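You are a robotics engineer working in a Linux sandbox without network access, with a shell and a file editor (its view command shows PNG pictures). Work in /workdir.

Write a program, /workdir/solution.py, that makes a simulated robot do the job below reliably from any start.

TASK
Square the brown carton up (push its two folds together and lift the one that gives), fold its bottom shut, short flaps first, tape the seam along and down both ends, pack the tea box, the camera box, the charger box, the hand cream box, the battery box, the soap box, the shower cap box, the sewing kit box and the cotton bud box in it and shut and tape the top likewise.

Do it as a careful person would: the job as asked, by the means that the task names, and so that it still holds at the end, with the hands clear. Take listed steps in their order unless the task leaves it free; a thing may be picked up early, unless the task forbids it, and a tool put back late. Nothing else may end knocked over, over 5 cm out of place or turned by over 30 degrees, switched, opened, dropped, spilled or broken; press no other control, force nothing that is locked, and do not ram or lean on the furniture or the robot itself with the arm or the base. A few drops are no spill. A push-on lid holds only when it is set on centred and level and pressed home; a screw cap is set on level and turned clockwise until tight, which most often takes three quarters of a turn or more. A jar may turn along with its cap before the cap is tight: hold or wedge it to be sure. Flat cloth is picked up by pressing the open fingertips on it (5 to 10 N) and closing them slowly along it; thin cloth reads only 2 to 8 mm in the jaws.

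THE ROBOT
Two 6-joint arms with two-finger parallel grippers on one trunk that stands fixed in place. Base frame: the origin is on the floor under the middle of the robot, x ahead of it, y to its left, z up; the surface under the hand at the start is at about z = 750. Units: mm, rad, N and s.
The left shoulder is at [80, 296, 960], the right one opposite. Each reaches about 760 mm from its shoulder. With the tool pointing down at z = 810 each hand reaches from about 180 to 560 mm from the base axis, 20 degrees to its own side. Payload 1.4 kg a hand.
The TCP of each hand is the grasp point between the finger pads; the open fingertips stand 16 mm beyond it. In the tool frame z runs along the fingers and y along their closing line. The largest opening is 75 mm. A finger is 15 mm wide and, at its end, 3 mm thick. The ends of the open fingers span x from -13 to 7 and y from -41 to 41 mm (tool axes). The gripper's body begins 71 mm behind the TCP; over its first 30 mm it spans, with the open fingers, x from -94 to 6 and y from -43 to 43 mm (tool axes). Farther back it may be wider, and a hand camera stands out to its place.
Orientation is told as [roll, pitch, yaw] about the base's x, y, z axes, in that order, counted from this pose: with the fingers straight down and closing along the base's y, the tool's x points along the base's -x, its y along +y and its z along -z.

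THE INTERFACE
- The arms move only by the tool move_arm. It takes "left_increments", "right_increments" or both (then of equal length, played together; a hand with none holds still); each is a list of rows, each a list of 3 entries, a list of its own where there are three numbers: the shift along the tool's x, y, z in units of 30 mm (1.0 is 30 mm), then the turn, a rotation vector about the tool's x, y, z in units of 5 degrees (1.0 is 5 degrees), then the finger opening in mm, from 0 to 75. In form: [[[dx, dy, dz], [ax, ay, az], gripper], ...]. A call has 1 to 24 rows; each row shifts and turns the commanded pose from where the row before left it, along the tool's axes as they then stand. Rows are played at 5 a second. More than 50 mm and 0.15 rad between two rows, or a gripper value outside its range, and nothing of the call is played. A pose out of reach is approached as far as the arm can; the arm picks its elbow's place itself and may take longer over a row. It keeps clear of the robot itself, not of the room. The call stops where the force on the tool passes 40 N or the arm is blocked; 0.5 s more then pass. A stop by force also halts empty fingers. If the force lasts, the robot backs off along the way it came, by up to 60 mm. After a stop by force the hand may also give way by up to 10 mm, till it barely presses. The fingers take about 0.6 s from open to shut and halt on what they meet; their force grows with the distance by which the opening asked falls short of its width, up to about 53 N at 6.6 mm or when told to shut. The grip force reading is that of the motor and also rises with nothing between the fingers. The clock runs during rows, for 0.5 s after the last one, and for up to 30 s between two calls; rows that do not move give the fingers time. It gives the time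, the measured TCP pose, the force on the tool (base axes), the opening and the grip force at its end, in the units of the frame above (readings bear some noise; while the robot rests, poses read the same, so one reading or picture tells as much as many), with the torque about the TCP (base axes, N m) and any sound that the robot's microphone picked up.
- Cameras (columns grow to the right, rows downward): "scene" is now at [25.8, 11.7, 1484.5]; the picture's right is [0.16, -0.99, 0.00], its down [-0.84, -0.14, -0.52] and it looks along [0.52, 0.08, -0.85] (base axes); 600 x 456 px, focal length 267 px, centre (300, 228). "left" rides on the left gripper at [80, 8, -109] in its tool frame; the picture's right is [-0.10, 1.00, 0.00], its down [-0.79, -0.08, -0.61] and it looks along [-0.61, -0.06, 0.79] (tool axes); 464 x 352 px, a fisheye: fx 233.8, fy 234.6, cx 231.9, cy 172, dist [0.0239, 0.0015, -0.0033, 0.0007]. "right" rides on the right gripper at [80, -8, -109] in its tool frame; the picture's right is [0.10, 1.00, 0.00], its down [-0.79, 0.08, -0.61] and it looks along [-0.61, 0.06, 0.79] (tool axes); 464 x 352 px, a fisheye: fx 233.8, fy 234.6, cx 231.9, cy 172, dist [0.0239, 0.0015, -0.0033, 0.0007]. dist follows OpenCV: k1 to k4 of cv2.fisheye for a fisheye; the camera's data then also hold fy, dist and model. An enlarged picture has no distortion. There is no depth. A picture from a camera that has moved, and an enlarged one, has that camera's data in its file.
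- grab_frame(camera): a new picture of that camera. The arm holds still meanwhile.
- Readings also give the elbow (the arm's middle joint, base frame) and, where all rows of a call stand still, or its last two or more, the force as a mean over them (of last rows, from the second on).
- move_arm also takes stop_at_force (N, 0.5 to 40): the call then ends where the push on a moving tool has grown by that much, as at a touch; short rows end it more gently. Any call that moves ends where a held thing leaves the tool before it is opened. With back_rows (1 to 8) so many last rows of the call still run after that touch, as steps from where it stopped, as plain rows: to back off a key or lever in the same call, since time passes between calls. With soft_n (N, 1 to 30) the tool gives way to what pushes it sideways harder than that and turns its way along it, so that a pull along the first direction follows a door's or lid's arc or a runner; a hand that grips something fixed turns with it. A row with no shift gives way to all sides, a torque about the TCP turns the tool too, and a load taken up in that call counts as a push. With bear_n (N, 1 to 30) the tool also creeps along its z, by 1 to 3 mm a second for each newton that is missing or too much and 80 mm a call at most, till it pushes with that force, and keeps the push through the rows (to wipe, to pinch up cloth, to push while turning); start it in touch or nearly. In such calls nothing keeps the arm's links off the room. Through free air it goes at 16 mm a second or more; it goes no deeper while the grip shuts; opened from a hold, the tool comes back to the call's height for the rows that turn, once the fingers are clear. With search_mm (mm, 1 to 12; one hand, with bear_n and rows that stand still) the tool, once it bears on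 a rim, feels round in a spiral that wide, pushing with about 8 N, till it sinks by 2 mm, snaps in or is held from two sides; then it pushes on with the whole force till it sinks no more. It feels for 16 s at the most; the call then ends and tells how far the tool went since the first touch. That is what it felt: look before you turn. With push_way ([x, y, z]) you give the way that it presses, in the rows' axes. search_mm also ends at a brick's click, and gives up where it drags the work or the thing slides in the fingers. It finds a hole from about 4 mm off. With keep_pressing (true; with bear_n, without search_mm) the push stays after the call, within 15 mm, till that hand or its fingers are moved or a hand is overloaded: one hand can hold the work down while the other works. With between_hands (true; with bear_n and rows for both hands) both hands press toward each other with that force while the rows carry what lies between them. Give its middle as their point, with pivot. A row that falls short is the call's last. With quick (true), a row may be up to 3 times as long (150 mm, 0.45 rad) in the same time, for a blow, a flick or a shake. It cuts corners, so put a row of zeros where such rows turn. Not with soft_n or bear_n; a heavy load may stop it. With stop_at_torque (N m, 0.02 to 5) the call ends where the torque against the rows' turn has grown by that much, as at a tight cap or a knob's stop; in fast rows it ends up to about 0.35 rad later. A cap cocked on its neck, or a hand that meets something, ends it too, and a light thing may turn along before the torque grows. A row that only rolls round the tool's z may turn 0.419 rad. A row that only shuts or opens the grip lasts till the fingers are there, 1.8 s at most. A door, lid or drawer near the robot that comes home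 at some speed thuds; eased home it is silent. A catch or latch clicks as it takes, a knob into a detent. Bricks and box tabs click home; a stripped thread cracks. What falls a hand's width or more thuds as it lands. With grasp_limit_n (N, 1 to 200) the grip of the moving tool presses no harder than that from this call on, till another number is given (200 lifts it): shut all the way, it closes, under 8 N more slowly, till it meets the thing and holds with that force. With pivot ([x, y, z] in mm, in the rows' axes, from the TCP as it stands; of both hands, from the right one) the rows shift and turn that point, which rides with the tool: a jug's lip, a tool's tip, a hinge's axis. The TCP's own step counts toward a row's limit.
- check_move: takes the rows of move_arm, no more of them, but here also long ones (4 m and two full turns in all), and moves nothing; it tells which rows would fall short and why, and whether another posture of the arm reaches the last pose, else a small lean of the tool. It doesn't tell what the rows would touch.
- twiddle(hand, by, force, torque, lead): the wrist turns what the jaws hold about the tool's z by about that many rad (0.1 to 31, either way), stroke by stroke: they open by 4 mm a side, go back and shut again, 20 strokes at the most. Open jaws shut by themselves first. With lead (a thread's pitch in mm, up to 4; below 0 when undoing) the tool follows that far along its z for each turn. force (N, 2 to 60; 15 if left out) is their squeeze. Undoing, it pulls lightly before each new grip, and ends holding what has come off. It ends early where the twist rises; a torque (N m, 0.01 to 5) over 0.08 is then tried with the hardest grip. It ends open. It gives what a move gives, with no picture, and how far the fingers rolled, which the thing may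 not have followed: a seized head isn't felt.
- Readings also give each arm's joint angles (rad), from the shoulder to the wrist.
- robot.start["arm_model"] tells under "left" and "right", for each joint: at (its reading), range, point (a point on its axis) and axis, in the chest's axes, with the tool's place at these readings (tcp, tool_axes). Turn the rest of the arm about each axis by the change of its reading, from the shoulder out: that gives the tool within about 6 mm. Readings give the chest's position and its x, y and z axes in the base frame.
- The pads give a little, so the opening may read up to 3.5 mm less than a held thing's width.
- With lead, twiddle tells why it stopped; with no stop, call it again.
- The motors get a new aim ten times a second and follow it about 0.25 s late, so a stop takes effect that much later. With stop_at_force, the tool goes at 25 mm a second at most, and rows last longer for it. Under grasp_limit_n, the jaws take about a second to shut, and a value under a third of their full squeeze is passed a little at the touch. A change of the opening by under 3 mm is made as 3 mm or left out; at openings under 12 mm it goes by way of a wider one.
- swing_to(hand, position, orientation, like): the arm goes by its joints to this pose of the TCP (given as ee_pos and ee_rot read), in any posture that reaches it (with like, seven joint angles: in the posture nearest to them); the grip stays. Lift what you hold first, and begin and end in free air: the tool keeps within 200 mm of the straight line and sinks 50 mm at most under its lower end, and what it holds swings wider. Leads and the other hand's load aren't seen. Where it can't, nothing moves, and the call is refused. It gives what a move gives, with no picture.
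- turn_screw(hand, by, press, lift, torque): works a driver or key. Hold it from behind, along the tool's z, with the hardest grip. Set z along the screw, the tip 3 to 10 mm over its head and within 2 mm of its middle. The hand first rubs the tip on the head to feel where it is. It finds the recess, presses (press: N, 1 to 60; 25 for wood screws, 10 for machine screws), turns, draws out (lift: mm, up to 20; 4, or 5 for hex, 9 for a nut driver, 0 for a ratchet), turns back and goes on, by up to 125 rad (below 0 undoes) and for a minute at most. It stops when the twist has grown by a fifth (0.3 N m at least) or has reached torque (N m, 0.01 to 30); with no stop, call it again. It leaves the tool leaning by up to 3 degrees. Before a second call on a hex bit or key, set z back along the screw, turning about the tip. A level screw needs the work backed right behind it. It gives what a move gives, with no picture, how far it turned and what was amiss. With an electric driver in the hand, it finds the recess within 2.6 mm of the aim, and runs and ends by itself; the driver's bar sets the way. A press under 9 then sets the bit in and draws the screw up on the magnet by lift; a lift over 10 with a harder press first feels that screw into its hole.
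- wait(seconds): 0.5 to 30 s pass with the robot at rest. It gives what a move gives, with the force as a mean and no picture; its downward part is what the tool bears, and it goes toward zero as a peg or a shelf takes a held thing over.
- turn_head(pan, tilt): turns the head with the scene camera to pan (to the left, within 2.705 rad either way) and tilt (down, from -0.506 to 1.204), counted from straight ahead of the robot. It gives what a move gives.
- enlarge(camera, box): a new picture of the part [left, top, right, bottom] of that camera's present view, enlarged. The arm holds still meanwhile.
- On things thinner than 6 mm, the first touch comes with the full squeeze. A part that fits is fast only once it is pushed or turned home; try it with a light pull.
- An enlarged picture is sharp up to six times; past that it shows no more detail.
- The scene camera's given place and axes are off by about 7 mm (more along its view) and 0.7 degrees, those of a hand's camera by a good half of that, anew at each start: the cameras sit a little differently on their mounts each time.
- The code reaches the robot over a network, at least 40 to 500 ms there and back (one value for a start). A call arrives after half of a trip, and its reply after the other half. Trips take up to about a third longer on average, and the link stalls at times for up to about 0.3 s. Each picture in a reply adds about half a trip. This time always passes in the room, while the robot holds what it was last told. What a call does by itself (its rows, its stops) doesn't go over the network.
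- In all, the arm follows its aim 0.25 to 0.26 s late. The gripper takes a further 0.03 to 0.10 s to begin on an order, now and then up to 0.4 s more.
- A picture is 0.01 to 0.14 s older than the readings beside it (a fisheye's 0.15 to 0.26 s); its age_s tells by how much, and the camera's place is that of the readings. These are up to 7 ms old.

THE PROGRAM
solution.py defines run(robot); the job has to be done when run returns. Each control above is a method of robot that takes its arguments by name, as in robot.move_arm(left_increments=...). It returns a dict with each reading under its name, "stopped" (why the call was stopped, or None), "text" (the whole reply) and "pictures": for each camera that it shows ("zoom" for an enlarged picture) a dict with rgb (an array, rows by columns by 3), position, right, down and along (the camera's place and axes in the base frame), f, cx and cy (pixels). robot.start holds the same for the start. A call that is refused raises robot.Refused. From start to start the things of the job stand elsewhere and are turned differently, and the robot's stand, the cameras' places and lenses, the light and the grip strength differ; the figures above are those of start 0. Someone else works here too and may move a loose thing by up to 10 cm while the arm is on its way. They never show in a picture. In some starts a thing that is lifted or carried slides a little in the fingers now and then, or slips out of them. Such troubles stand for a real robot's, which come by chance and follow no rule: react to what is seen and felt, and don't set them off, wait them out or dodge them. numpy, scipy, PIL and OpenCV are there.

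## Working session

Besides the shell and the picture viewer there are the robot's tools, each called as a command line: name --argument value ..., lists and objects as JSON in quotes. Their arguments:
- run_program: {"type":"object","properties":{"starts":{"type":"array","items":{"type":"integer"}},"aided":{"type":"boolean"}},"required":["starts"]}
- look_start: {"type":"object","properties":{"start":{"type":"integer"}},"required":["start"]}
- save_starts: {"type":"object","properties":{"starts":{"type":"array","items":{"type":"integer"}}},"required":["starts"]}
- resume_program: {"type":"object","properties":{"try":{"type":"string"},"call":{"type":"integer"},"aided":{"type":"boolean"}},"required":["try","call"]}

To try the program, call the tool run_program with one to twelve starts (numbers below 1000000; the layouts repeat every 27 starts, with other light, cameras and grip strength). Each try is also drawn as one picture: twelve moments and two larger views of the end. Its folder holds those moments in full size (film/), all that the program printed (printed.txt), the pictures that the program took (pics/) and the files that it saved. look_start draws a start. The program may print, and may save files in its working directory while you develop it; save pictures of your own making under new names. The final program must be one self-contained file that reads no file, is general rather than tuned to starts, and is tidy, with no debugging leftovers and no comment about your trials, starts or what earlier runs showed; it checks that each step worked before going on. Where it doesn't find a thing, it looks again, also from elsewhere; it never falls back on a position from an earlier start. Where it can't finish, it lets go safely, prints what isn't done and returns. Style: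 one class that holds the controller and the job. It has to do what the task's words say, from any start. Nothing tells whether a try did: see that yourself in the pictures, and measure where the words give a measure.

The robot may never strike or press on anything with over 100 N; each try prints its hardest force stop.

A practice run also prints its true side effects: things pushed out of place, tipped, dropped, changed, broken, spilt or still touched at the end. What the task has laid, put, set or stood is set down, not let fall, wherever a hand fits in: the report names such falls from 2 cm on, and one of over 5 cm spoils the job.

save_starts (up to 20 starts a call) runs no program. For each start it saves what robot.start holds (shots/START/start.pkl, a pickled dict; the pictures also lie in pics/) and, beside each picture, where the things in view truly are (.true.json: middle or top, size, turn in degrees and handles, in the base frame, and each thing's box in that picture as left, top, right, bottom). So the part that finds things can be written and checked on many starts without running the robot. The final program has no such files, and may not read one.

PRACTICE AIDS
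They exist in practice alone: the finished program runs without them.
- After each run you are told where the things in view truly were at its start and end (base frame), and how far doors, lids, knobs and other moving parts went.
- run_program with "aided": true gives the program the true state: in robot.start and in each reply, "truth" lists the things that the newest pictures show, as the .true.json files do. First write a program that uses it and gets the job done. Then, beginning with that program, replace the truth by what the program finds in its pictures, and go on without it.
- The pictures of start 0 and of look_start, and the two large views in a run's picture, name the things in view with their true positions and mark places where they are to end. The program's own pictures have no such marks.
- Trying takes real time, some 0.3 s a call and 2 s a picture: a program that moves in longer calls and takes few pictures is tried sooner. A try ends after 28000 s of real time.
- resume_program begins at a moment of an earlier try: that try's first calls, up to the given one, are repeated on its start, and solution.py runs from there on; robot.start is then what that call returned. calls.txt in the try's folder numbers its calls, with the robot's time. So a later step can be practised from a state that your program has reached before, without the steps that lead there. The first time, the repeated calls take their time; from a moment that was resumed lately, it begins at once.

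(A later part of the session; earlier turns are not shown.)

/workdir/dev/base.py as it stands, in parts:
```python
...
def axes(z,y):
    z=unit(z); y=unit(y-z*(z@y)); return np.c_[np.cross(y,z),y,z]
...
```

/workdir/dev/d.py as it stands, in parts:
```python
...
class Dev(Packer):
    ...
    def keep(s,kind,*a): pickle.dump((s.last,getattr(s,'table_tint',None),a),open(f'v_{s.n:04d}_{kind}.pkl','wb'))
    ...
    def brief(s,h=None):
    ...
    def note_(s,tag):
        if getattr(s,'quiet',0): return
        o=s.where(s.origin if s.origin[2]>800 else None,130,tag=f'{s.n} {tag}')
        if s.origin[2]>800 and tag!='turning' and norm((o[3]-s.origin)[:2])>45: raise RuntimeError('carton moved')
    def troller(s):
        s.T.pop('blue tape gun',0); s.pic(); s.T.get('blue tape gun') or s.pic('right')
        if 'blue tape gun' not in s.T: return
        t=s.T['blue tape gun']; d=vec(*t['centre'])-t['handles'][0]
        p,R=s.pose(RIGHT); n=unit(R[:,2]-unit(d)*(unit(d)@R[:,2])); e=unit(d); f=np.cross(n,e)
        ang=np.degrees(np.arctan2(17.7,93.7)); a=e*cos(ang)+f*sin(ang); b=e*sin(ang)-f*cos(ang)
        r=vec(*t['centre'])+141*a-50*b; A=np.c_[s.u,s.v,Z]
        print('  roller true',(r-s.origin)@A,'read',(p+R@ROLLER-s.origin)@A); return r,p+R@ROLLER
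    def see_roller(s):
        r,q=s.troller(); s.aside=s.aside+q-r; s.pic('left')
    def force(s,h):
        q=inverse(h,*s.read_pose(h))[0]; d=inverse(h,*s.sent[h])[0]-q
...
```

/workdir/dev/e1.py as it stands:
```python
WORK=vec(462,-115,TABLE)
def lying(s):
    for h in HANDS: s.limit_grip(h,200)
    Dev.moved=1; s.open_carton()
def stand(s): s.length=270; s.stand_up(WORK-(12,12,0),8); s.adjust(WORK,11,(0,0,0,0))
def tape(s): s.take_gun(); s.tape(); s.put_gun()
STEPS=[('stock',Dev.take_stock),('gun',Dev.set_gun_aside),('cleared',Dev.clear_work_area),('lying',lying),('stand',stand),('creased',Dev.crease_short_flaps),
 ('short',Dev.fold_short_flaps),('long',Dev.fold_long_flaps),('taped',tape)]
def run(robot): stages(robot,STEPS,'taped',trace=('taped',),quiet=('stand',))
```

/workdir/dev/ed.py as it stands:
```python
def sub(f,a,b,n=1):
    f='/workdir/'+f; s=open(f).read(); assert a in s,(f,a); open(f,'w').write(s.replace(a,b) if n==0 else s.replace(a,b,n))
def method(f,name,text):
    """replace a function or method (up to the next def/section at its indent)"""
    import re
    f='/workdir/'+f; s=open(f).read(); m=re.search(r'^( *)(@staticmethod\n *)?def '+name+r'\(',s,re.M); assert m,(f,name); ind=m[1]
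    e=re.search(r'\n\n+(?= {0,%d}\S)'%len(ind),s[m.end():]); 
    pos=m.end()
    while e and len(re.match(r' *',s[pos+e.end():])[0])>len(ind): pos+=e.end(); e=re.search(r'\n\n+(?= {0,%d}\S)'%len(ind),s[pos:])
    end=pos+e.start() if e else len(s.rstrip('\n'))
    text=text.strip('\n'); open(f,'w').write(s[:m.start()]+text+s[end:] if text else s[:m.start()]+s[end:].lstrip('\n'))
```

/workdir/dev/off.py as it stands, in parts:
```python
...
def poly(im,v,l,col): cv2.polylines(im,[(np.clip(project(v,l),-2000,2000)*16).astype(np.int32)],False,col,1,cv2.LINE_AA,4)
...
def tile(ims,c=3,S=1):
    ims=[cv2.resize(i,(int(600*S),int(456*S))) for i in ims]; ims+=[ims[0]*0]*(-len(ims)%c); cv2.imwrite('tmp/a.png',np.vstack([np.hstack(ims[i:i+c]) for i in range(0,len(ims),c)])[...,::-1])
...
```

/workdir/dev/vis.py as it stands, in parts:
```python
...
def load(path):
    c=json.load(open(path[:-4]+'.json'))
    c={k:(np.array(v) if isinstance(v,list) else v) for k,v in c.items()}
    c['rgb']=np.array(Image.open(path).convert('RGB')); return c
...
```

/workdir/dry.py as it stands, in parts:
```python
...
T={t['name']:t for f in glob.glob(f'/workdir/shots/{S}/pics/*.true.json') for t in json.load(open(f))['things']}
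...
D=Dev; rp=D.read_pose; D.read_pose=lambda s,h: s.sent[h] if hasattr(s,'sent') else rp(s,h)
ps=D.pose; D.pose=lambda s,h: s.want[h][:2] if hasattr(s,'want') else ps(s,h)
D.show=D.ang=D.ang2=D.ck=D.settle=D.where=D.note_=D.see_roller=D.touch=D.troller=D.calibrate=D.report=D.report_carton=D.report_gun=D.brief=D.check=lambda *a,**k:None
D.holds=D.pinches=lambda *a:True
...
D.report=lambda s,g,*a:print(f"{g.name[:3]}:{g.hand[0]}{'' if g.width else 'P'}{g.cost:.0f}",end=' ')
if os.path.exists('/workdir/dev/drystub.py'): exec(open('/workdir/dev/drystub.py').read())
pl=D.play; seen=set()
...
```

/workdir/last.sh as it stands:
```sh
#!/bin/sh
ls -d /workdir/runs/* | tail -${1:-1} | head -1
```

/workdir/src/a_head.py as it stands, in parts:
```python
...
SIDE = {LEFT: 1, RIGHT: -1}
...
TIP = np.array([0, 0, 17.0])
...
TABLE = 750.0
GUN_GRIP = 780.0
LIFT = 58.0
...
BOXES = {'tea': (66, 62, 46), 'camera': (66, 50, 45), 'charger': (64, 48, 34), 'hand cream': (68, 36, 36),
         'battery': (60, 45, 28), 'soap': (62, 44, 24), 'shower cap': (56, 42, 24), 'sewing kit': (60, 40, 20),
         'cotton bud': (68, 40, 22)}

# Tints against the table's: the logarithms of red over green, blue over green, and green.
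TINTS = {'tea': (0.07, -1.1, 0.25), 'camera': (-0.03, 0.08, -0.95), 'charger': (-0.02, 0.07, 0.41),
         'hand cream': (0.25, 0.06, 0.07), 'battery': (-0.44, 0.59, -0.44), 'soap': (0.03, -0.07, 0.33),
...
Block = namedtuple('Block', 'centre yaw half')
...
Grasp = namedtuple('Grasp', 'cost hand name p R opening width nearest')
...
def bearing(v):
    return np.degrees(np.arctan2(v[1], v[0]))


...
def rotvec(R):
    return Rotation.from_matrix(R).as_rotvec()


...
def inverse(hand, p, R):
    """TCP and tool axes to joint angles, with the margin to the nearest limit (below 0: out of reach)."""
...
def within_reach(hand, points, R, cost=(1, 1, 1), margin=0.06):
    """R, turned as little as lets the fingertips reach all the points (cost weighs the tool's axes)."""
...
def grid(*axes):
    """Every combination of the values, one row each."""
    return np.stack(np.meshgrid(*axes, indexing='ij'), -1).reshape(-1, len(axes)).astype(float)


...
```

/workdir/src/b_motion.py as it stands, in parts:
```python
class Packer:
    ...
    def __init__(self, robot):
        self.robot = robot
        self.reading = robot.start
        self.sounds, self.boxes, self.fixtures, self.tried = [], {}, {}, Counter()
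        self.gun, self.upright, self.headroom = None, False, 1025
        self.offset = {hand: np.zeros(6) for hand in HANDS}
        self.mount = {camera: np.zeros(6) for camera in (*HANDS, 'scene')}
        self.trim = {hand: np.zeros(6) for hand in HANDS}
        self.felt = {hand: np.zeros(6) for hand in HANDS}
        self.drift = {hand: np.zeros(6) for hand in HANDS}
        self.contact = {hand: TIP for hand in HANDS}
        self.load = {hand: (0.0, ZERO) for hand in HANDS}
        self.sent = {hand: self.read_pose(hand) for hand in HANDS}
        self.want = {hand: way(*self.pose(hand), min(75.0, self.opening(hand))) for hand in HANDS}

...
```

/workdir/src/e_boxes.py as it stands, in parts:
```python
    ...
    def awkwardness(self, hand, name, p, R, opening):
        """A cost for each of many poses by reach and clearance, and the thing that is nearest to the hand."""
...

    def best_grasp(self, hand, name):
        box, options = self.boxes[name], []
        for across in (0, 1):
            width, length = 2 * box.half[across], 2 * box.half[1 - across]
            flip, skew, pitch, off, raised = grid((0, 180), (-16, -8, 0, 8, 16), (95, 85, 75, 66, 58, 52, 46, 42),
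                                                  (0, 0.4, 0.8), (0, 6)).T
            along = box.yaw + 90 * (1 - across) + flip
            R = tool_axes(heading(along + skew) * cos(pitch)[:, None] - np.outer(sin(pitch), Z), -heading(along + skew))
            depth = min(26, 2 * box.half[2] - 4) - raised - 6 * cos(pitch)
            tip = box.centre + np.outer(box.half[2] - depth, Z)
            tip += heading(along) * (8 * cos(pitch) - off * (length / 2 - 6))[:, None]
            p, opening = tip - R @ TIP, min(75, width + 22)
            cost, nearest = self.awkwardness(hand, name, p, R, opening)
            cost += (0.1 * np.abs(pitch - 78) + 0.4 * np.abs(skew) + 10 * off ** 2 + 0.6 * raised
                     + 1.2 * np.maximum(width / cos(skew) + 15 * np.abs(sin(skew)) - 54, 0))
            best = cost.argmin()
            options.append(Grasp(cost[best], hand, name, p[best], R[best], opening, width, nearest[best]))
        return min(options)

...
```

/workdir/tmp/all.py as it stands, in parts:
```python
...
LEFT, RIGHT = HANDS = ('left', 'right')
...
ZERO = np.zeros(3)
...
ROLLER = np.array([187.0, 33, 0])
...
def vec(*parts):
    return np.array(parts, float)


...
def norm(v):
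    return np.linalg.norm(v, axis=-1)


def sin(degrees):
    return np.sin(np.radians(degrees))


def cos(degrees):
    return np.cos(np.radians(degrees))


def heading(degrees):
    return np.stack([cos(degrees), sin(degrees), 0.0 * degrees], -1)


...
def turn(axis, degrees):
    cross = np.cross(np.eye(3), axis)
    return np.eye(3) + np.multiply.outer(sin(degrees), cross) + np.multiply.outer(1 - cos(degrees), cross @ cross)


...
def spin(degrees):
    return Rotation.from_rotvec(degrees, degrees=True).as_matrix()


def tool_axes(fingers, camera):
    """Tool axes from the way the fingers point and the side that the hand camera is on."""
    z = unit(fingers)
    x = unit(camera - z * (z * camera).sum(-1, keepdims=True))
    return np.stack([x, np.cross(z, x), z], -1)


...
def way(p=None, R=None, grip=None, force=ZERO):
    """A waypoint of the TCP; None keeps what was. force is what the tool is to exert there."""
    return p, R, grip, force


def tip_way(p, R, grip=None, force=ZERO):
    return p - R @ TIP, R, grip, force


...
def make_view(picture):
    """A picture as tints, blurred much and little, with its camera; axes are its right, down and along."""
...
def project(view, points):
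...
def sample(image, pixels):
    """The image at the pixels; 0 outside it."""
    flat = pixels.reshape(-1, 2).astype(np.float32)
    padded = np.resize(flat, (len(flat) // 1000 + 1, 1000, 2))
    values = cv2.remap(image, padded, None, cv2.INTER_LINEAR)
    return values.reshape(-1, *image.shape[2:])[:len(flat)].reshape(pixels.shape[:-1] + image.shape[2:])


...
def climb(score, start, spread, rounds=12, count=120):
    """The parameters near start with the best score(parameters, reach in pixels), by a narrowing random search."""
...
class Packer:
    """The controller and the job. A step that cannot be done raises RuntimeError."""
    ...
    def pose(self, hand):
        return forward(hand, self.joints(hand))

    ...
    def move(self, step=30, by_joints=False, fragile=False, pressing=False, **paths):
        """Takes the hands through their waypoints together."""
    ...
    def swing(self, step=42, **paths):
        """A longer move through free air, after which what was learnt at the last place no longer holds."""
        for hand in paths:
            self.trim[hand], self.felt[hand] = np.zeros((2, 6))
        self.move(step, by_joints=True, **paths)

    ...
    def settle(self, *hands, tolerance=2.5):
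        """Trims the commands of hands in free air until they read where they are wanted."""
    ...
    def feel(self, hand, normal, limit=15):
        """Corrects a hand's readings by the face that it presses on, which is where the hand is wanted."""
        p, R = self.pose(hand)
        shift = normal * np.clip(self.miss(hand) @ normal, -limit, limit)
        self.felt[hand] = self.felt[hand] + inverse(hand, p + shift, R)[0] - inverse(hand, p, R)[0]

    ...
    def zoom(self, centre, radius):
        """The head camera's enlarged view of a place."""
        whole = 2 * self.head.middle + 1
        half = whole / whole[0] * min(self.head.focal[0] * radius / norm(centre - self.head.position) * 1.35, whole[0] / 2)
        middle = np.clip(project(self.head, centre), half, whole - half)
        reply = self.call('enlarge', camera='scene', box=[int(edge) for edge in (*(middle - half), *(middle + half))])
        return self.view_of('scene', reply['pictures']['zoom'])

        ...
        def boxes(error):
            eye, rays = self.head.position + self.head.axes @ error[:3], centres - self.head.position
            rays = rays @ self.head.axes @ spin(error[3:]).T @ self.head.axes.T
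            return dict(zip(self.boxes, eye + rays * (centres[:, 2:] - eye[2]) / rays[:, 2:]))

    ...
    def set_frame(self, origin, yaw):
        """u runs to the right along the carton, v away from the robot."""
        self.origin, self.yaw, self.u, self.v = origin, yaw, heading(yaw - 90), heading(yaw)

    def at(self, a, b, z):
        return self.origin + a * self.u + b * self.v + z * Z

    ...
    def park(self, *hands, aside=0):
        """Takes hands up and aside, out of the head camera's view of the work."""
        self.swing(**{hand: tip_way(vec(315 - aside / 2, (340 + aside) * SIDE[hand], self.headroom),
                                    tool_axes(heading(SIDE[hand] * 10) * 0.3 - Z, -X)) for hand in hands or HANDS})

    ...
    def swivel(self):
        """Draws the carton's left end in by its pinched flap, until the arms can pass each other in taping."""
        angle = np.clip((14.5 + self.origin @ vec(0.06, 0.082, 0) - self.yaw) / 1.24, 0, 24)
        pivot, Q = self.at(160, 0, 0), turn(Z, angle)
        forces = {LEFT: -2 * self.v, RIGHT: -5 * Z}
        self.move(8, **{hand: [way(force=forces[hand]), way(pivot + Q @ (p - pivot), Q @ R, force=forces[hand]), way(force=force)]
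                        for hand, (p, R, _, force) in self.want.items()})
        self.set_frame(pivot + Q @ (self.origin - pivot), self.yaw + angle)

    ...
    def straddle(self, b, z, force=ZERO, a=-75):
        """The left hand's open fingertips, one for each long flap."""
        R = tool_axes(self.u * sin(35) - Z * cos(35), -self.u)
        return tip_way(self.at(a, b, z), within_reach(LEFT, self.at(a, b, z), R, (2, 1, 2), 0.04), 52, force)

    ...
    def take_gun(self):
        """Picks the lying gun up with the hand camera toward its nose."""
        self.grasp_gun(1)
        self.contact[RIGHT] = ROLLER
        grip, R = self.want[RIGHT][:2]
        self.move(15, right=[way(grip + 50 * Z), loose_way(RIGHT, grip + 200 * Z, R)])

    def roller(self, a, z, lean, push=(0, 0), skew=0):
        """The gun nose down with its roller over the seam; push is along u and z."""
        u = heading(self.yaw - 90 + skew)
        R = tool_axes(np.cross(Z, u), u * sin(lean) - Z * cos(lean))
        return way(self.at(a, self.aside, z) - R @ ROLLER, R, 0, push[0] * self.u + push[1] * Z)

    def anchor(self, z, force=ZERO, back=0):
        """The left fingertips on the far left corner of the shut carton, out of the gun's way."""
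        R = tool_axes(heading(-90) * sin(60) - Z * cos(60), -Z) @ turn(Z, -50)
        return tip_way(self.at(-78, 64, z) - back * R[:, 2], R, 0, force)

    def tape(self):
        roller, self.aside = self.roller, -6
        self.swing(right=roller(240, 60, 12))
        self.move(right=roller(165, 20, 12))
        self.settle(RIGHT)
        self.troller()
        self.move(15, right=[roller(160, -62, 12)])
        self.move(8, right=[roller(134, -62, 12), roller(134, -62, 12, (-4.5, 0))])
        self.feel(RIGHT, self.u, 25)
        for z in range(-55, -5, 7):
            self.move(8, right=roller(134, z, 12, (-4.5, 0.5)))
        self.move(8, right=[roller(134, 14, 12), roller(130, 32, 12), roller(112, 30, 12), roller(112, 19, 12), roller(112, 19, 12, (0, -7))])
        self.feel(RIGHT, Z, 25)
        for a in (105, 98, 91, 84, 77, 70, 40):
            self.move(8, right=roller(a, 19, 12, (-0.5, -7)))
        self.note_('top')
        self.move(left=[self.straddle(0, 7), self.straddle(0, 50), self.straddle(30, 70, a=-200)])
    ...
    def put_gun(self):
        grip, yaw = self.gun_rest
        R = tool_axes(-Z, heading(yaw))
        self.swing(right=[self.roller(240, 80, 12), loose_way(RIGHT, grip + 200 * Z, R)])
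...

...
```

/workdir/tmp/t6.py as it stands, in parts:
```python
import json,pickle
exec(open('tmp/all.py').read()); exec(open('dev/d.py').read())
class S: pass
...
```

run_program --starts '[2]' --aided true

```text
start 2: the program ran to its end; ended at 10 s after 23 calls; force stops 0; side effects: none; picture: runs/109_start2/film.png
truly, at the start (base frame, mm): tea box middle [472.0, 274.0, 773.0], turned 117.0 degrees; brown carton inside top [455.0, -137.0, 838.0], turned -83.0 degrees; camera box middle [668.0, 70.0, 772.0], turned 149.0 degrees; charger box middle [589.0, 296.0, 767.0], turned -136.0 degrees; hand cream box middle [507.0, 61.0, 768.0], turned 39.0 degrees; battery box middle [697.0, -161.0, 764.0], turned -80.0 degrees; soap box middle [404.0, 134.0, 762.0], turned -99.0 degrees; shower cap box middle [693.0, -30.0, 762.0], turned 91.0 degrees; sewing kit box middle [715.0, 159.0, 760.0], turned 148.0 degrees; brown carton left bottom flap middle [406.0, -108.0, 759.0], turned to 0.0 degrees (shut 90.0, open 0.0); brown carton front bottom flap middle [406.0, -143.0, 752.0], turned to 0.0 degrees (shut 90.0, open 0.0); brown carton left wall middle [495.0, -96.0, 759.0], turned to 2.0 degrees (shut 90.0, open 0.0); brown carton back bottom flap middle [428.0, -311.0, 762.0], turned to 0.0 degrees (shut 90.0, open 0.0); brown carton back wall middle [521.0, -300.0, 762.0], turned to 178.0 degrees (shut 90.0, open 0.0); brown carton left top flap middle [584.0, -85.0, 759.0], turned to 0.0 degrees (shut 90.0, open 0.0); brown carton front top flap middle [592.0, -119.0, 752.0], turned to 0.0 degrees (shut 90.0, open 0.0)
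truly, at the end (base frame, mm): tea box middle [472.0, 274.0, 773.0], turned 117.0 degrees; brown carton inside top [455.0, -137.0, 838.0], turned -83.0 degrees; camera box middle [668.0, 70.0, 772.0], turned 149.0 degrees; charger box middle [589.0, 296.0, 767.0], turned -136.0 degrees; hand cream box middle [507.0, 61.0, 768.0], turned 39.0 degrees; soap box middle [404.0, 134.0, 762.0], turned -99.0 degrees; shower cap box middle [693.0, -30.0, 762.0], turned 91.0 degrees; sewing kit box middle [715.0, 159.0, 760.0], turned 148.0 degrees; brown carton left wall middle [495.0, -96.0, 759.0], turned to 2.0 degrees (shut 90.0, open 0.0); brown carton left bottom flap middle [406.0, -108.0, 759.0], turned to 0.0 degrees (shut 90.0, open 0.0); brown carton left top flap middle [584.0, -85.0, 759.0], turned to 0.0 degrees (shut 90.0, open 0.0); brown carton front bottom flap middle [406.0, -143.0, 752.0], turned to 0.0 degrees (shut 90.0, open 0.0); brown carton back wall middle [521.0, -300.0, 762.0], turned to 178.0 degrees (shut 90.0, open 0.0); brown carton back bottom flap middle [428.0, -311.0, 762.0], turned to 0.0 degrees (shut 90.0, open 0.0); brown carton back top flap middle [614.0, -288.0, 762.0], turned to 0.0 degrees (shut 90.0, open 0.0)
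truly, parts that move: brown carton left bottom flap turns from 90 (shut) to 0 (open) degrees: 0 at the start, 0 to 0 on the way, 0 at the end; brown carton front bottom flap turns from 90 (shut) to 0 (open) degrees: 0 at the start, 0 to 0 on the way, 0 at the end; brown carton left wall turns from 90 (shut) to 0 (open) degrees: 2 at the start, 2 to 2 on the way, 2 at the end; brown carton back bottom flap turns from 90 (shut) to 0 (open) degrees: 0 at the start, 0 to 0 on the way, 0 at the end; brown carton back wall turns from 90 (shut) to 0 (open) degrees: 178 at the start, 178 to 178 on the way, 178 at the end; brown carton left top flap turns from 90 (shut) to 0 (open) degrees: 0 at the start, 0 to 0 on the way, 0 at the end; brown carton front top flap turns from 90 (shut) to 0 (open) degrees: 0 at the start, 0 to 0 on the way, 0 at the end; brown carton back top flap turns from 90 (shut) to 0 (open) degrees: 0 at the start, 0 to 0 on the way, 0 at the end
```

```bash
cd /workdir && cat $(./last.sh)/log.txt
```

```text
right hand would fall short: row 13, 14, 15, 16, 17, 18, 19, 20, 21, 22, 23 (row 13: the arm would meet the robot's body; short by 6.0 mm and 0.0 rad; no clear posture reaches the last pose from here)
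right hand would fall short: row 10, 11, 12, 13, 14, 15, 16, 17, 18, 19 (row 10: the arm would meet the robot's body; short by 7.0 mm and 0.0 rad; no clear posture reaches the last pose from here)
425 -25 38 0 0.25 every row is in reach
425 -25 38 10 0.67 every row is in reach
425 -25 38 18 0.98 every row is in reach
460 -60 36 0 0.21 every row is in reach
460 -60 36 10 0.63 every row is in reach
460 -60 36 18 0.93 every row is in reach
490 -60 36 0 0.23 every row is in reach
490 -60 36 10 0.64 every row is in reach
490 -60 36 18 0.94 every row is in reach
520 -60 36 0 0.26 every row is in reach
520 -60 36 10 0.66 every row is in reach
520 -60 36 18 0.96 every row is in reach
490 -120 34 0 0.12 every row is in reach
490 -120 34 10 0.55 every row is in reach
490 -120 34 18 0.85 every row is in reach
460 -120 34 0 0.10 every row is in reach
460 -120 34 10 0.54 every row is in reach
460 -120 34 18 0.82 every row is in reach
```

```bash
cd /workdir
cat >> src/a_xgun.py <<'E'


def find_roller(view, p, R, table_tint):
    """Where the held gun's roller is in the tool frame, by its dark near end, and how well that matches."""
    def score(tries, _):
        def share(*radii):
            points = np.concatenate([radius * heading(np.arange(0, 360, 20)) for radius in radii]) - 26 * Z
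            return sample(dark, project(view, p + (tries[:, None] + points) @ R.T)).mean(1)
        return share(4, 8, 10) - 0.7 * share(17, 21) - 0.015 * norm((tries - ROLLER) / (5, 5, 12)) ** 2

    dark = np.float32((norm(view.sharp[..., :2] - table_tint) < 0.25) & (view.sharp[..., 2] < np.percentile(view.sharp[..., 2], 80) - 0.7))
    return climb(score, ROLLER, (5, 5, 14), 16, 200)
E
cat > tmp/r1.py <<'E'
exec(open('dev/off.py').read().split('if __name__')[0])
from PIL import Image
ck=pickle.load(open(glob.glob('runs/102_start2/ck_323*')[0],'rb')); tint=ck['table_tint']; m=ck['mount']['scene']
class K(Packer):
    def __init__(s): s.aside=0
k=K(); k.set_frame(vec(438,-206,932.6),1); ims=[]
for n,a,z in ((390,165,30),(393,100,35)):
    pic=json.load(open(f'runs/108_start2/pics/{n}_zoom.json')); pic['rgb']=np.array(Image.open(f'runs/108_start2/pics/{n}_zoom.png').convert('RGB'))
    if n==390: print(pic.keys())
    v=make_view(pic); v=v._replace(position=v.position+v.axes@m[:3],axes=v.axes@spin(m[3:]))
    p,R=k.roller(a,z,12)[:2]; x,sc=find_roller(v,p,R,tint); print(x-ROLLER,sc); im=pic['rgb'].copy()
    for c,col in ((x,(0,255,0)),(ROLLER,(255,0,255))): poly(im,v,p+(c+12*heading(np.arange(0,361,10))-26*Z)@R.T,col)
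    ims.append(im)
tile(ims,2)
E
python3 tmp/r1.py
```

```text
dict_keys(['position', 'right', 'down', 'along', 'f', 'cx', 'cy', 'age_s', 'rgb'])
[-0.5  0.4  5.7] 0.9963738161314859
[ 1.9  4.4 -4.3] 0.9259163455739942
```

View /workdir/tmp/a.png

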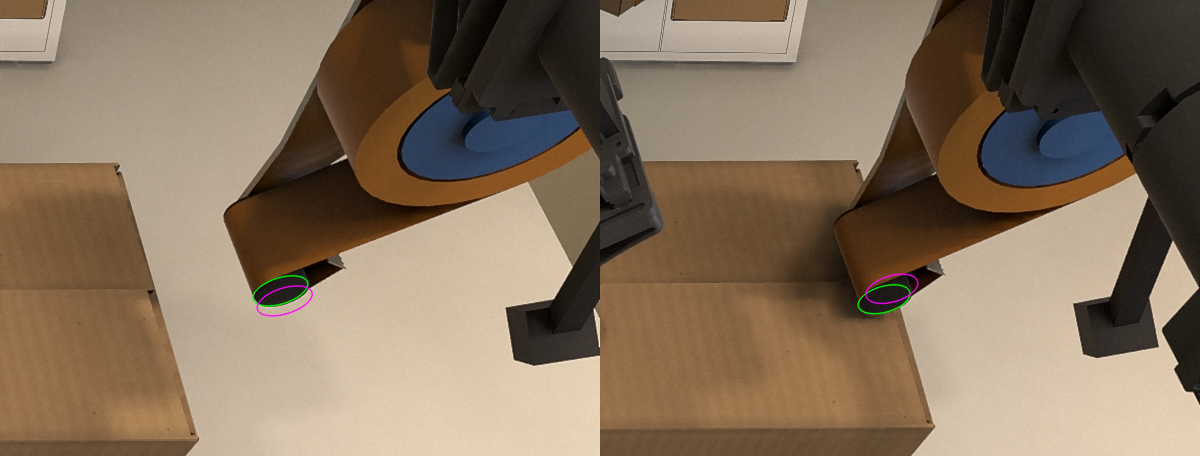

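```bash
cd /workdir && cat > tmp/ed1.py <<'E'
import sys; sys.path.insert(0,'dev')
from ed import *
method('src/d_job.py','roller','''
    def roller(self, a, z, lean, push=(0, 0), skew=0):
        """The gun nose down with its roller over the seam; push is along u and z."""
        u = heading(self.yaw - 90 + skew)
        R = tool_axes(np.cross(Z, u), u * sin(lean) - Z * cos(lean))
        return way(self.at(a, 0, z) - R @ self.contact[RIGHT], R, 0, push[0] * self.u + push[1] * Z)

    def see_roller(self):
        """Holds the roller beside the carton's right end and finds where it sits in the hand."""
        for a in 165, 195, 145:
            self.move(right=self.roller(a, 35, 12))
            self.settle(RIGHT)
            p, R = self.pose(RIGHT)
            place, match = find_roller(self.zoom(p + R @ ROLLER, 110), p, R, self.table_tint)
            self.report_roller(place, match)
            if match > 0.55:
                self.contact[RIGHT] = place
                return
        raise RuntimeError('cannot see the roller of the tape gun')

    def lays_tape(self, *path):
        """Rolls the gun along a path. Whether tape was heard to run off without parting."""
        self.sounds = []
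        self.move(8, fragile=True, right=list(path))
        heard = ' '.join(self.sounds)
        return 'rip' in heard and 'snap' not in heard
''')
method('src/d_job.py','anchor','''
    def anchor(self, z, force=ZERO, back=0):
        """The left fingertips on the far left corner of the shut carton, out of the gun's way."""
        R = tool_axes(heading(-100) * sin(66) - Z * cos(66), -Z) @ turn(Z, -55)
        return tip_way(self.at(-80, 64, z) - back * R[:, 2], R, 0, force)
''')
method('src/d_job.py','tape','''
    def start_tape(self):
        """Lays tape up the right end and onto the top, while the left hand holds the flaps down."""
        roller, end, top = self.roller, False, False
        self.swing(right=roller(240, 70, 12))
        for _ in range(3):
            self.see_roller()
            self.move(15, right=roller(158, -62, 12))
            self.settle(RIGHT)
            self.move(8, right=[roller(134, -62, 12), roller(134, -62, 12, (-4.5, 0))])
            self.feel(RIGHT, self.u, 25)
            self.troller()
            end |= self.lays_tape(roller(134, -62, 12, (-4.5, 0)), roller(134, -6, 12, (-4.5, 0.5)))
            self.move(8, right=[roller(134, 14, 12), roller(130, 34, 12), roller(100, 32, 12), roller(102, 19, 12),
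                                roller(102, 19, 12, (0, -7))])
            self.feel(RIGHT, Z, 25)
            top |= self.lays_tape(roller(102, 19, 12, (0, -7)), roller(35, 19, 12, (-0.5, -7)))
            self.troller()
            if end and top:
                return
            self.move(15, right=[roller(35, 19, 12), roller(60, 120, 12), roller(170, 120, 12)])
        raise RuntimeError('the tape does not take')

    def finish_tape(self):
        """Lays the tape on along the seam and down the left end, and tears it off."""
        roller, skew = self.roller, np.clip(42 - self.yaw, 0, 15)
        self.move(left=[self.straddle(0, 7), self.straddle(0, 50), self.straddle(30, 70, a=-200)])
        self.swing(left=self.anchor(50, back=40))
        self.move(left=self.anchor(25))
        self.move(12, left=[self.anchor(10), self.anchor(10, -17 * Z)])
        top = self.lays_tape(roller(-50, 19, 30, (-0.5, -7), skew / 2), roller(-112, 19, 54, (-0.5, -7), skew))
        self.note_('far edge')
        self.troller()
        self.move(8, right=[roller(-120, 19, 55, skew=skew), roller(-148, 18, 58, skew=skew), roller(-148, -8, 58, skew=skew),
                            roller(-137, -8, 58, skew=skew), roller(-137, -8, 58, (4.5, 0), skew)])
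        self.feel(RIGHT, self.u, 25)
        end = self.lays_tape(*[roller(-137, z, lean, (4.5, -0.5), skew) for z, lean in ((-8, 58), (-30, 58), (-58, 52))])
        self.note_('down')
        self.troller()
        self.move(8, right=[roller(-137, -56, 52, skew=skew), roller(-160, -50, 50, skew=skew)])
        self.move(left=[self.anchor(10), self.anchor(45, back=30)])
        self.park(LEFT)
        self.move(right=roller(-170, 75, 40, skew=skew))
        return top and end
''')
sub('src/d_job.py',"(14.5 + self.origin @ vec(0.06, 0.082, 0) - self.yaw) / 1.24, 0, 24)","(17.5 + self.origin @ vec(0.06, 0.082, 0) - self.yaw) / 1.24, 0, 24)")
sub('dev/d.py',"""    def see_roller(s):
        r,q=s.troller(); s.aside=s.aside+q-r; s.pic('left')
""","""    def report_roller(s,x,m):
        p,R=s.pose(RIGHT); s.keep('gun',[p+(x+12*heading(np.arange(0,361,10))-26*Z)@R.T]); print(s.n,'roller',x-ROLLER,'m=%.2f'%m,'seen',(p+R@x-s.origin)@np.c_[s.u,s.v,Z]); s.troller()
    def lays_tape(s,*a):
        t=s.tr; s.tr=0; r=Packer.lays_tape(s,*a); s.tr=t; print(s.n,'lays',r,*[x[7:] for x in s.sounds],end=' '); s.sounds=[]; s.brief(); return r
""")
sub('dev/d.py',"'read',(p+R@ROLLER-s.origin)@A)","'read',(p+R@s.contact[RIGHT]-s.origin)@A)")
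sub('dev/d.py',"        s.T.pop('blue tape gun',0); s.pic()","        if not s.T or s.quiet: return\n        s.T.pop('blue tape gun',0); s.pic()")
sub('dev/e1.py',"s.take_gun(); s.tape(); s.put_gun()","s.take_gun(); s.start_tape(); print('finish',s.finish_tape()); s.put_gun()")
sub('dry.py',"D.see_roller=D.touch","D.report_roller=D.touch")
open('dev/drystub.py','a').write("G['find_roller']=lambda *a:(ROLLER,1)\ndef lt(s,*p): s.move(8,right=list(p)); return True\nD.lays_tape=lt\n")
E
python3 tmp/ed1.py; dev/mk.sh tmp/all.py dev/d.py dev/e1.py; python3 dry.py 7 2>&1 | tail -22
```

```text
bat:l2 cot:l2 sho:r11 sho:l12   near crease 1119 right 0 cam fflap
  near fold_short_flaps 1156 right -2 body rflap
  near fold_short_flaps 1158 right -2 body rflap
  near fold_short_flaps 1159 right 4 body rflap
  near fold_long_flaps 1188 right 5 body bflap
  near swivel 1176 right -1 body fflap
  near fold_long_flaps 1210 left 0 body fflap
  near fold_long_flaps 1212 right -2 body fflap
finish True
dry ok
```

```bash
cd /workdir && sed -n '/^--ck.* stand /,/^--ck.* long /p' runs/107_start7/log.txt | cut -c1-140; sed -n '/^--ck.* creased /,/^--ck.* short /p' runs/107_start{0,2,12}/log.txt | cut -c1-140; cat runs/090*/src_e1.py runs/092*/src_e1.py; tail -22 runs/090*/log.txt | cut -c1-140; tail -12 runs/092*/log.txt | cut -c1-140; cat dev/geo.py
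```

```text
--ck 141 stand t 254.1
149 carton 452 -118 15 86 1 20 1 -2 in=0.96 ar=0.03 err=[ 2. -1.] -0.0 sh0 rb21
157 carton 452 -123 16 85 22 20 -1 -2 in=0.95 ar=0.04 err=[ 3. -1.] -0.0 sh0 rb21
--ck 157 creased t 287.1
  160 right mid=450,-122,886 y14 phi90 r0 sh88 lb21 rb117
  163 left mid=449,-127,886 y16 phi90 r0 sh87 lb73 rb74
  167 left mid=450,-127,886 y16 phi90 r-0 sh88 lb91
--ck 168 short t 304.5
169 carton 454 -129 16 88 86 85 -2 -1 in=0.96 ar=0.04 err=[ 4. -1.] -0.3 sh0 lb91
  174 back 43 mid=444,-129,886 y18 phi90 r-0 sh88 Bb40 lb92
  177 back 76 mid=439,-131,890 y16 phi88 r1 sh88 Bb72 lb88
  181 R on mid=438,-129,886 y17 phi90 r0 sh88 Bb80 lb89 rb90
  183 released mid=439,-129,886 y17 phi90 r0 sh88 Bb78 lb89 rb90
  185 back flat mid=438,-129,886 y17 phi90 r0 sh88 Bb90 lb90 rb90
188 carton 444 -132 16 88 90 88 -1 92 in=0.94 ar=0.02 err=[ 6. -3.] -0.6 sh-0 Bb90 lb90 rb90
  190 front mid=437,-129,886 y17 phi90 r-0 sh88 Bb90 fb73 lb90
  192 swivelled mid=404,-140,886 y28 phi90 r-0 sh88 Bb90 fb74 lb90
196 carton 412 -141 27 89 90 90 42 90 in=0.95 ar=0.00 err=[ 5. -1.] -0.4 sh1 Bb90 fb40 lb90
201 carton 413 -141 28 88 90 90 86 89 in=0.95 ar=0.00 err=[ 4. -2.] -0.1 sh0 Bb90 fb90 lb90
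--ck 201 long t 361.8
--ck 183 creased t 309.5
  186 right mid=461,-119,886 y12 phi90 r0 sh88 lb21 rb120
  189 left mid=462,-128,886 y15 phi90 r0 sh87 lb70 rb75
  192 left mid=466,-140,886 y16 phi90 r-0 sh88 lb96
--ck 193 short t 324.8
--ck 366 creased t 543.4
  369 right mid=457,-123,886 y14 phi90 r0 sh88 lb21 rb116
  372 left mid=459,-126,886 y15 phi90 r0 sh87 lb73 rb73
  376 left mid=459,-125,886 y15 phi90 r0 sh88 lb85 rb85
--ck 377 short t 559.2
--ck 230 creased t 445.3
  233 right mid=454,-125,886 y12 phi90 r-0 sh88 lb21 rb117
  236 left mid=455,-130,886 y14 phi90 r0 sh87 lb75 rb76
  239 left mid=455,-130,886 y14 phi90 r-0 sh88 lb90
--ck 240 short t 463.7
def run(robot):
    s=Dev(robot,resume=(87,175)); self=s; s.guard=0
    s.contact = {hand: TIP + 37.5 * SIDE[hand] * Y for hand in HANDS}
    s.lay_down(vec(490,-70,750),-4); s.park(); s.see_lying(); s.ck()
def run(robot):
    s=Dev(robot,resume=(90,193)); self=s; s.guard=0
    s.length=189; s.shear=90
    s.stand_up(vec(440,-90,750),-6); s.note_('stood'); s.splay(vec(440,-280,750),3); s.park(); s.see_standing(); s.ck()
  near carton mid=[447.6 -73.6 886.2] yaw=-8 phi=90 roll=0 shear=88 n=7 {'lb': 90, 'rb': 90} []
--ck 178  t 306.6
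l tip=[-120.  -58.  -62.] err=[ 4. -1. -0.] op=75.0 r tip=[121. -60. -68.] err=[-3. -3. -6.] op=75.0 
  squeezed carton mid=[448.2 -78.  886.6] yaw=-7 phi=90 roll=-0 shear=88 n=7 {'lb': 90, 'rb': 90} []
--ck 180  t 308.6
l tip=[-118.  -58.   13.] err=[ 6. -1.  5.] op=75.0 r tip=[124. -66.  -1.] err=[-0. -9. -9.] op=75.0 
  turning carton mid=[445.  -78.8 916.8] yaw=-6 phi=124 roll=-2 shear=88 n=7 {'lb': 90} []
--ck 182  t 311.0
l tip=[-125.  -22.   42.] err=[3. 3. 0.] op=75.0 r tip=[119. -19.  36.] err=[ -1. -13.  -7.] op=75.0 
  turning carton mid=[413.4 -64.4 900.3] yaw=-2 phi=205 roll=-6 shear=88 n=7 {'lb': 90} []
--ck 184  t 313.3
l tip=[-124.  -21.   46.] err=[4. 3. 4.] op=75.0 r tip=[119. -19.  44.] err=[ -0. -13.   2.] op=75.0 
  turning carton mid=[432.1 -74.7 902.4] yaw=-4 phi=192 roll=1 shear=88 n=7 {'lb': 90, 'rb': 90} []
--ck 186  t 315.5
l tip=[-125.    2.   -9.] err=[4. 5. 4.] op=75.0 r tip=[117.   5. -12.] err=[ -1. -11.   1.] op=75.0 
  turning carton mid=[456.7 -74.4 848.6] yaw=-4 phi=192 roll=0 shear=88 n=7 {'lb': 90, 'rb': 90} []
--ck 188  t 317.6
l tip=[-126.   20.  -28.] err=[ 7.  3. 15.] op=75.0 r tip=[115.  16. -35.] err=[  0. -20.   8.] op=75.0 
  turning carton mid=[484.1 -76.5 839.4] yaw=-6 phi=180 roll=0 shear=88 n=7 {'lb': 90, 'rb': 90} []
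--ck 190  t 319.1
   carton mid=[485.1 -75.9 839.4] yaw=-6 phi=180 roll=0 shear=88 n=6 {'rb': 90} []
--ck 193  t 324.9
--ck 201  t 340.1
l tip=[-114.  -27.  178.] err=[ 1. -1. -2.] op=2.5 r tip=[131. -28. 173.] err=[ 5. -2. -7.] op=2.8 
  regrasped carton mid=[509.2 -95.6 847.2] yaw=-9 phi=228 roll=0 shear=88 n=7 {} []
--ck 203  t 344.8
l tip=[-123.   20.   61.] err=[-1. -2. -0.] op=2.5 r tip=[124.   4.  39.] err=[-0. -4. -1.] op=2.8 
  stood carton mid=[439.6 -96.5 803.8] yaw=-9 phi=269 roll=0 shear=88 n=7 {} []
--ck 206  t 348.4
l tip=[-165.   18.   38.] err=[-1. -4. -7.] op=2.5 r tip=[150.   7.  32.] err=[-1. -1.  2.] op=2.8 
  splayed carton mid=[438.8 -93.1 802.7] yaw=-8 phi=270 roll=-0 shear=88 n=7 {'lt': -43, 'rb': 90, 'rt': -40} []
--ck 208  t 352.9
   carton mid=[ 434.8 -271.5  802.2] yaw=0 phi=270 roll=0 shear=88 n=7 {'rt': -36} []
--ck 214  t 363.7
"""offline clearance of a hand from the standing carton (carton frame a,b,z; z=0 at the short flaps' hinge)"""
import numpy as np
def _box(x,y,z,d=6):
    g=np.stack(np.meshgrid(*[np.linspace(a,b,max(2,int(abs(b-a)/d)+1)) for a,b in(x,y,z)],indexing='ij'),-1)
    m=np.zeros(g.shape[:3],bool); m[[0,-1]]=m[:,[0,-1]]=m[:,:,[0,-1]]=True
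    return g[m]
def hand_points(op):
    f=[]
    for z in np.arange(17,-54,-3.5):
        x0=np.interp(z,[-53,-51,-38,-20,17],[-97,-97,-65,-42,-5])
        for x in np.linspace(x0,6,8):
            for y in(op/2,op/2+3+(17-z)*(.33 if x>-30 else .15)): f+=[(x,y,z),(x,-y,z)]
    f=np.array(f)
    return dict(tip=f[f[:,2]>=0],finger=f[f[:,2]<0],body=_box((-97,6),(-43,43),(-85,-53)),motor=_box((-72,-15),(-30,30),(-140,-85)),
                cam=np.r_[_box((70,106),(-24,24),(-136,-100)),_box((0,80),(-6,6),(-128,-116))],wrist=_box((-125,45),(-45,45),(-215,-145),10))
def panels(l=0,r=0,f=0,b=0,depth=183):
    s,c=lambda d:np.sin(np.radians(d)),lambda d:np.cos(np.radians(d)); A=np.array
    P={}
    for n,e,t in(('l',-1,l),('r',1,r)):
        P[n+'flap']=(A([120*e,-79,0]),A([0,158,0]),86*A([-e*s(t),0,c(t)])); P[n+'wall']=(A([120*e,-86,0]),A([0,172,0]),A([0,0,-depth]))
    for n,e,t in(('f',-1,f),('b',1,b)):
        P[n+'flap']=(A([-118,84*e,4]),A([236,0,0]),84*A([0,-e*s(t),c(t)])); P[n+'wall']=(A([-120,84*e,4]),A([240,0,0]),A([0,0,-depth-4]))
    return P
def dist(pts,pan):
    o,e1,e2=pan; d=pts-o
    q=np.clip(d@e1/(e1@e1),0,1)[:,None]*e1+np.clip(d@e2/(e2@e2),0,1)[:,None]*e2
    return np.linalg.norm(d-q,axis=1).min()-2
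def clear(s,w,op,below=20,skip=(),**k):
    p,R=w[:2]; A=np.c_[s.u,s.v,[0,0,1]]; out=[]
    for n,pan in panels(**k).items():
        best=min(((dist((p+pts@R.T-s.origin)@A,pan),part) for part,pts in hand_points(op).items() if (n,part) not in skip and (n,'*') not in skip),default=(99,''))
        if best[0]<below: out.append(f'{n}/{best[1]}:{best[0]:.0f}')
    return ' '.join(out)
```

```bash
cd /workdir && cat > tmp/ed1.py <<'E'
import sys; sys.path.insert(0,'dev')
from ed import *
sub('src/a_head.py',"\n# Tints against","""
# Where each box goes, along and across the carton; those with the same place are stacked.
SLOTS = {'tea': (-52, 35), 'camera': (-52, -42), 'charger': (-52, -42), 'hand cream': (-52, 35), 'battery': (34, 40),
         'soap': (34, -40), 'shower cap': (34, 40), 'sewing kit': (34, -40), 'cotton bud': (34, -40)}

# Tints against""")
method('src/e_boxes.py','best_grasp','''
    def best_of(self, hand, name, across, options, dislike):
        """The best grasp across one of a box's sides, of rows of (flip, skew, pitch, offset, depth)."""
        box, (flip, skew, pitch, offset, depth) = self.boxes[name], options.T
        along, width = box.yaw + 90 * (1 - across) + flip, 2 * box.half[across]
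        R = tool_axes(heading(along + skew) * cos(pitch)[:, None] - np.outer(sin(pitch), Z), -heading(along + skew))
        tip = box.centre + np.outer(box.half[2] - depth + 6 * cos(pitch), Z) + heading(along) * (8 * cos(pitch) + offset)[:, None]
        p, opening = tip - R @ TIP, min(75, width + 22)
        cost, nearest = self.awkwardness(hand, name, p, R, opening)
        best = np.argmin(cost + dislike)
        return Grasp((cost + dislike)[best], hand, name, p[best], R[best], opening, width, nearest[best])

    def best_grasp(self, hand, name):
        half, grasps = self.boxes[name].half, []
        flip, skew, pitch, off, raised = grid((0, 180), (-16, -8, 0, 8, 16), (95, 85, 75, 66, 58, 52, 46, 42),
                                              (0, 0.4, 0.8), (0, 6)).T
        for across in (0, 1):
            options = np.c_[flip, skew, pitch, off * (6 - half[1 - across]), min(26, 2 * half[2] - 4) - raised]
            dislike = (0.1 * np.abs(pitch - 78) + 0.4 * np.abs(skew) + 10 * off ** 2 + 0.6 * raised
                       + 1.2 * np.maximum(2 * half[across] / cos(skew) + 15 * np.abs(sin(skew)) - 54, 0))
            grasps.append(self.best_of(hand, name, across, options, dislike))
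        return min(grasps)
''')
open('src/f_pack.py','w').write('''
    # ---------------------------------------------------------------- packing

    @staticmethod
    def packing_hold(name):
        """The hand's pitch and its offset on the box that keep it clear of the carton's ends."""
        return (80, -9) if SLOTS[name][0] > 0 else (91, 11)

    def packing_grasp(self, name):
        half, (pitch, offset) = self.boxes[name].half, self.packing_hold(name)
        options = grid((0, 180), (0,), pitch - vec(0, 4, 8), (offset,), (min(20, 2 * half[2] - 4),))
        return self.best_of(LEFT, name, half[:2].argmin(), options, 1.5 * (pitch - options[:, 2]))

    def way_in(self, grasp):
        """The path of a grasped box between the long flaps down to its slot, where it leans away from the wall."""
        box, (a, b) = self.boxes[grasp.name], SLOTS[grasp.name]
        level = turn(Z, self.yaw - 90 - bearing(grasp.R[:, 2] - grasp.R[:, 0]))
        tilt = self.packing_hold(grasp.name)[0] - np.degrees(np.arctan2(-grasp.R[2, 2], -grasp.R[2, 0]))
        lean = turn(self.u, 14 * np.sign(b)) @ turn(self.v, tilt)
        edge = np.sign(b) * grasp.width / 2 * self.v
        floor = FLOOR + self.stacks[a, b] + box.half.max() * abs(sin(tilt)) - self.origin[2]
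        R = lean @ level @ grasp.R
        tip = self.at(a, b, floor) - edge + lean @ (level @ (grasp.p - box.centre) + box.half[2] * Z + edge) + R @ TIP
        a, b = (tip - self.origin) @ np.c_[self.u, self.v]
        points = self.at(-170, 0, 135), self.at(a - 50, 0.3 * b, 85), self.at(a - 4, 0.7 * b, 30), tip + 22 * Z - 0.08 * b * self.v
        return [tip_way(point, within_reach(LEFT, point, R, (2, 1, 3), 0.03)) for point in points] + [tip_way(tip, R)]
''')
sub('src/a_head.py',"GUN_GRIP = ","FLOOR = 757.0\nGUN_GRIP = ")
sub('src/b_motion.py',"self.sounds, self.boxes, self.fixtures, self.tried = [], {}, {}, Counter()","self.sounds, self.boxes, self.fixtures, self.tried, self.stacks = [], {}, {}, Counter(), Counter()")
E
python3 tmp/ed1.py; cat > tmp/p1.py <<'E'
exec(open("tmp/scan.py").read().split("\nif __name__")[0])
def ways(k):
    k.stacks=Counter(); out={}
    for n in BOXES:
        k.boxes={n:Block(vec(450,300,750+BOXES[n][2]/2),0,vec(*BOXES[n])/2)}; k.fixtures={'x':Block(vec(0,0,0),0,vec(1,1,1))}
        g=k.packing_grasp(n); out[n]=k.way_in(g); k.stacks[SLOTS[n]]+=BOXES[n][2]
    return out
def pin(k,h,fold):
    Q=turn(k.v,fold*SIDE[h]); return inverse(h,k.at(-121*SIDE[h],6,0)+Q@(62*Z),Q@tool_axes(k.v*sin(35)-Z*cos(35),-k.v))[1]
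if __name__=='__main__':
  for x,y in ((370,-60),(370,-30),(410,-30),(410,0),(425,-25),(440,-90),(470,-115),(490,-130)):
    for yaw in (-6,10,25,40) if x<430 else (-6,5,12):
        k=K(vec(x,y,848.6),yaw); W=ways(k)
        print(x,y,yaw,*['%4.0f'%(100*inverse(LEFT,*w[-1][:2])[1]) for w in W.values()],'| lean',*['%2.0f'%np.degrees(norm(rotvec(w[2][1].T@w[-1][1]))) for w in W.values()],'| pinch',*['%3.0f'%(100*pin(k,h,f)) for h in HANDS for f in(-80,-36,0,52)])
E
python3 tmp/p1.py
```

```text
370 -60 -6   73   21   11   63   57   22   53   19   15 | lean  0 12 12  0  0  6  0  6  6 | pinch   9  72 105   1  12  48  81  25
370 -60 10   65   28   18   54   48   23   43   20   16 | lean  0  6  6  0  0  6  0  6  6 | pinch -46  50  88 -60  15  79  88  50
370 -60 25   55   36   26   45   39   27   35   23   19 | lean  0  0  0  0  0  6  0  6  6 | pinch -108  43  64 -76  11  78 100  58
370 -60 40   45   45   35   35   32   32   28   28   24 | lean  0  0  0  0  0  0  0  0  0 | pinch -87  26  33 -86 -67  71 111  75
370 -30 -6   82   30   21   71   81   44   76   38   31 | lean  0  6  6  0  0  6  0  6  6 | pinch  16  69 106  20  -7  47  88  11
370 -30 10   74   37   27   63   71   45   66   41   37 | lean  0  0  0  0  0  0  0  0  0 | pinch -44  45  93 -37  22  77  94  49
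370 -30 25   65   44   34   54   63   48   58   44   40 | lean  0  0  0  0  0  0  0  0  0 | pinch -126  36  70 -75  11  81 105  55
370 -30 40   55   52   42   45   55   53   51   49   45 | lean  0  0  0  0  0  0  0  0  0 | pinch -133  34  38 -85 -50  73 112  71
410 -30 -6   71   15    5   61   55   16   50   13    9 | lean  0  8 12  0  0 12  0 12 12 | pinch  29  86 108  24   5  61 101  13
410 -30 10   62   22   12   54   45   17   41   13    9 | lean  0  6  6  0  0  6  0  6  6 | pinch -22  58  95 -50  24  94 108  50
410 -30 25   53   30   19   46   36   19   32   16   12 | lean  0  6  6  0  0  6  0  6  6 | pinch -80  45  74 -71  11  81 114  59
410 -30 40   44   38   28   36   29   24   25   20   16 | lean  0  0  0  0  0  6  0  6  6 | pinch -106  49  46 -83 -49  62 106  76
410 0 -6   83   25   16   72   76   37   72   31   24 | lean  0 12 12  0  0  6  0  6  6 | pinch  37  84 111  42  -4  62 104  -5
410 0 10   75   31   21   64   67   36   62   33   29 | lean  0  6  6  0  0  6  0  6  6 | pinch -18  56 100 -21  31  93 113  49
410 0 25   66   37   28   56   58   39   53   35   31 | lean  0  0  0  0  0  0  0  0  0 | pinch -83  40  80 -69  15  85 112  56
410 0 40   56   46   36   46   50   43   46   39   35 | lean  0  0  0  0  0  0  0  0  0 | pinch -139  41  53 -81 -25  63 105  73
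425 -25 -6   64    9   -1   55   48    9   44    5   -0 | lean  0  8  8  0  0 12  0 12 12 | pinch  34  92 108  29   8  67 107  10
425 -25 10   56   16    6   47   39    9   34    5    2 | lean  0 12 12  0  0 12  0 12 12 | pinch -15  63  96 -47  26  95 114  50
425 -25 25   47   24   14   39   30   11   26    8    4 | lean  0  6  6  0  0  6  0  6  6 | pinch -67  49  75 -69  12  82 112  60
425 -25 40   38   30   23   31   22   16   18   12    8 | lean  0  6  6  0  6  6  6  6  6 | pinch -99  51  48 -81 -54  48 103  78
440 -90 -6    7  -39  -43   -1   -9  -47  -13  -50  -53 | lean  6 25 25  6 12 25 12 25 25 | pinch  30 105  97 -30  32  75 101  48
440 -90 5    1  -36  -41   -7  -16  -47  -20  -50  -53 | lean  6 19 19  6 12 19 12 19 19 | pinch   2  85  88 -63  19  90 108  51
440 -90 12   -3  -34  -39  -10  -20  -46  -24  -49  -52 | lean  6 18 18  6 12 19 12 19 19 | pinch -15  76  80 -80  13  84 114  55
470 -115 -6  -31  -78  -81  -39  -48  -85  -51  -88  -92 | lean 13 36 36 13 19 36 19 36 36 | pinch  38 123  69 -66  29  90 110  49
470 -115 5  -37  -75  -79  -44  -54  -85  -58  -88  -91 | lean 13 31 31 13 19 31 19 31 31 | pinch  13 102  74 -99  16  87 114  54
470 -115 12  -41  -73  -77  -48  -59  -85  -62  -87  -91 | lean 13 25 25 13 19 30 19 30 30 | pinch  -2  92  72 -116  12  81 113  59
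490 -130 -6  -56 -102 -105  -63  -72 -110  -76 -113 -116 | lean 19 38 38 19 25 38 25 38 38 | pinch  44 124  46 -88  27  97 113  50
490 -130 5  -61 -100 -103  -68  -79 -110  -82 -113 -116 | lean 19 36 36 19 25 36 25 36 36 | pinch  20 114  51 -122  15  85 112  56
490 -130 12  -65  -98 -101  -72  -83 -109  -86 -112 -115 | lean 19 36 31 19 25 36 25 36 36 | pinch   6 104  50 -140  11  80 110  62
```

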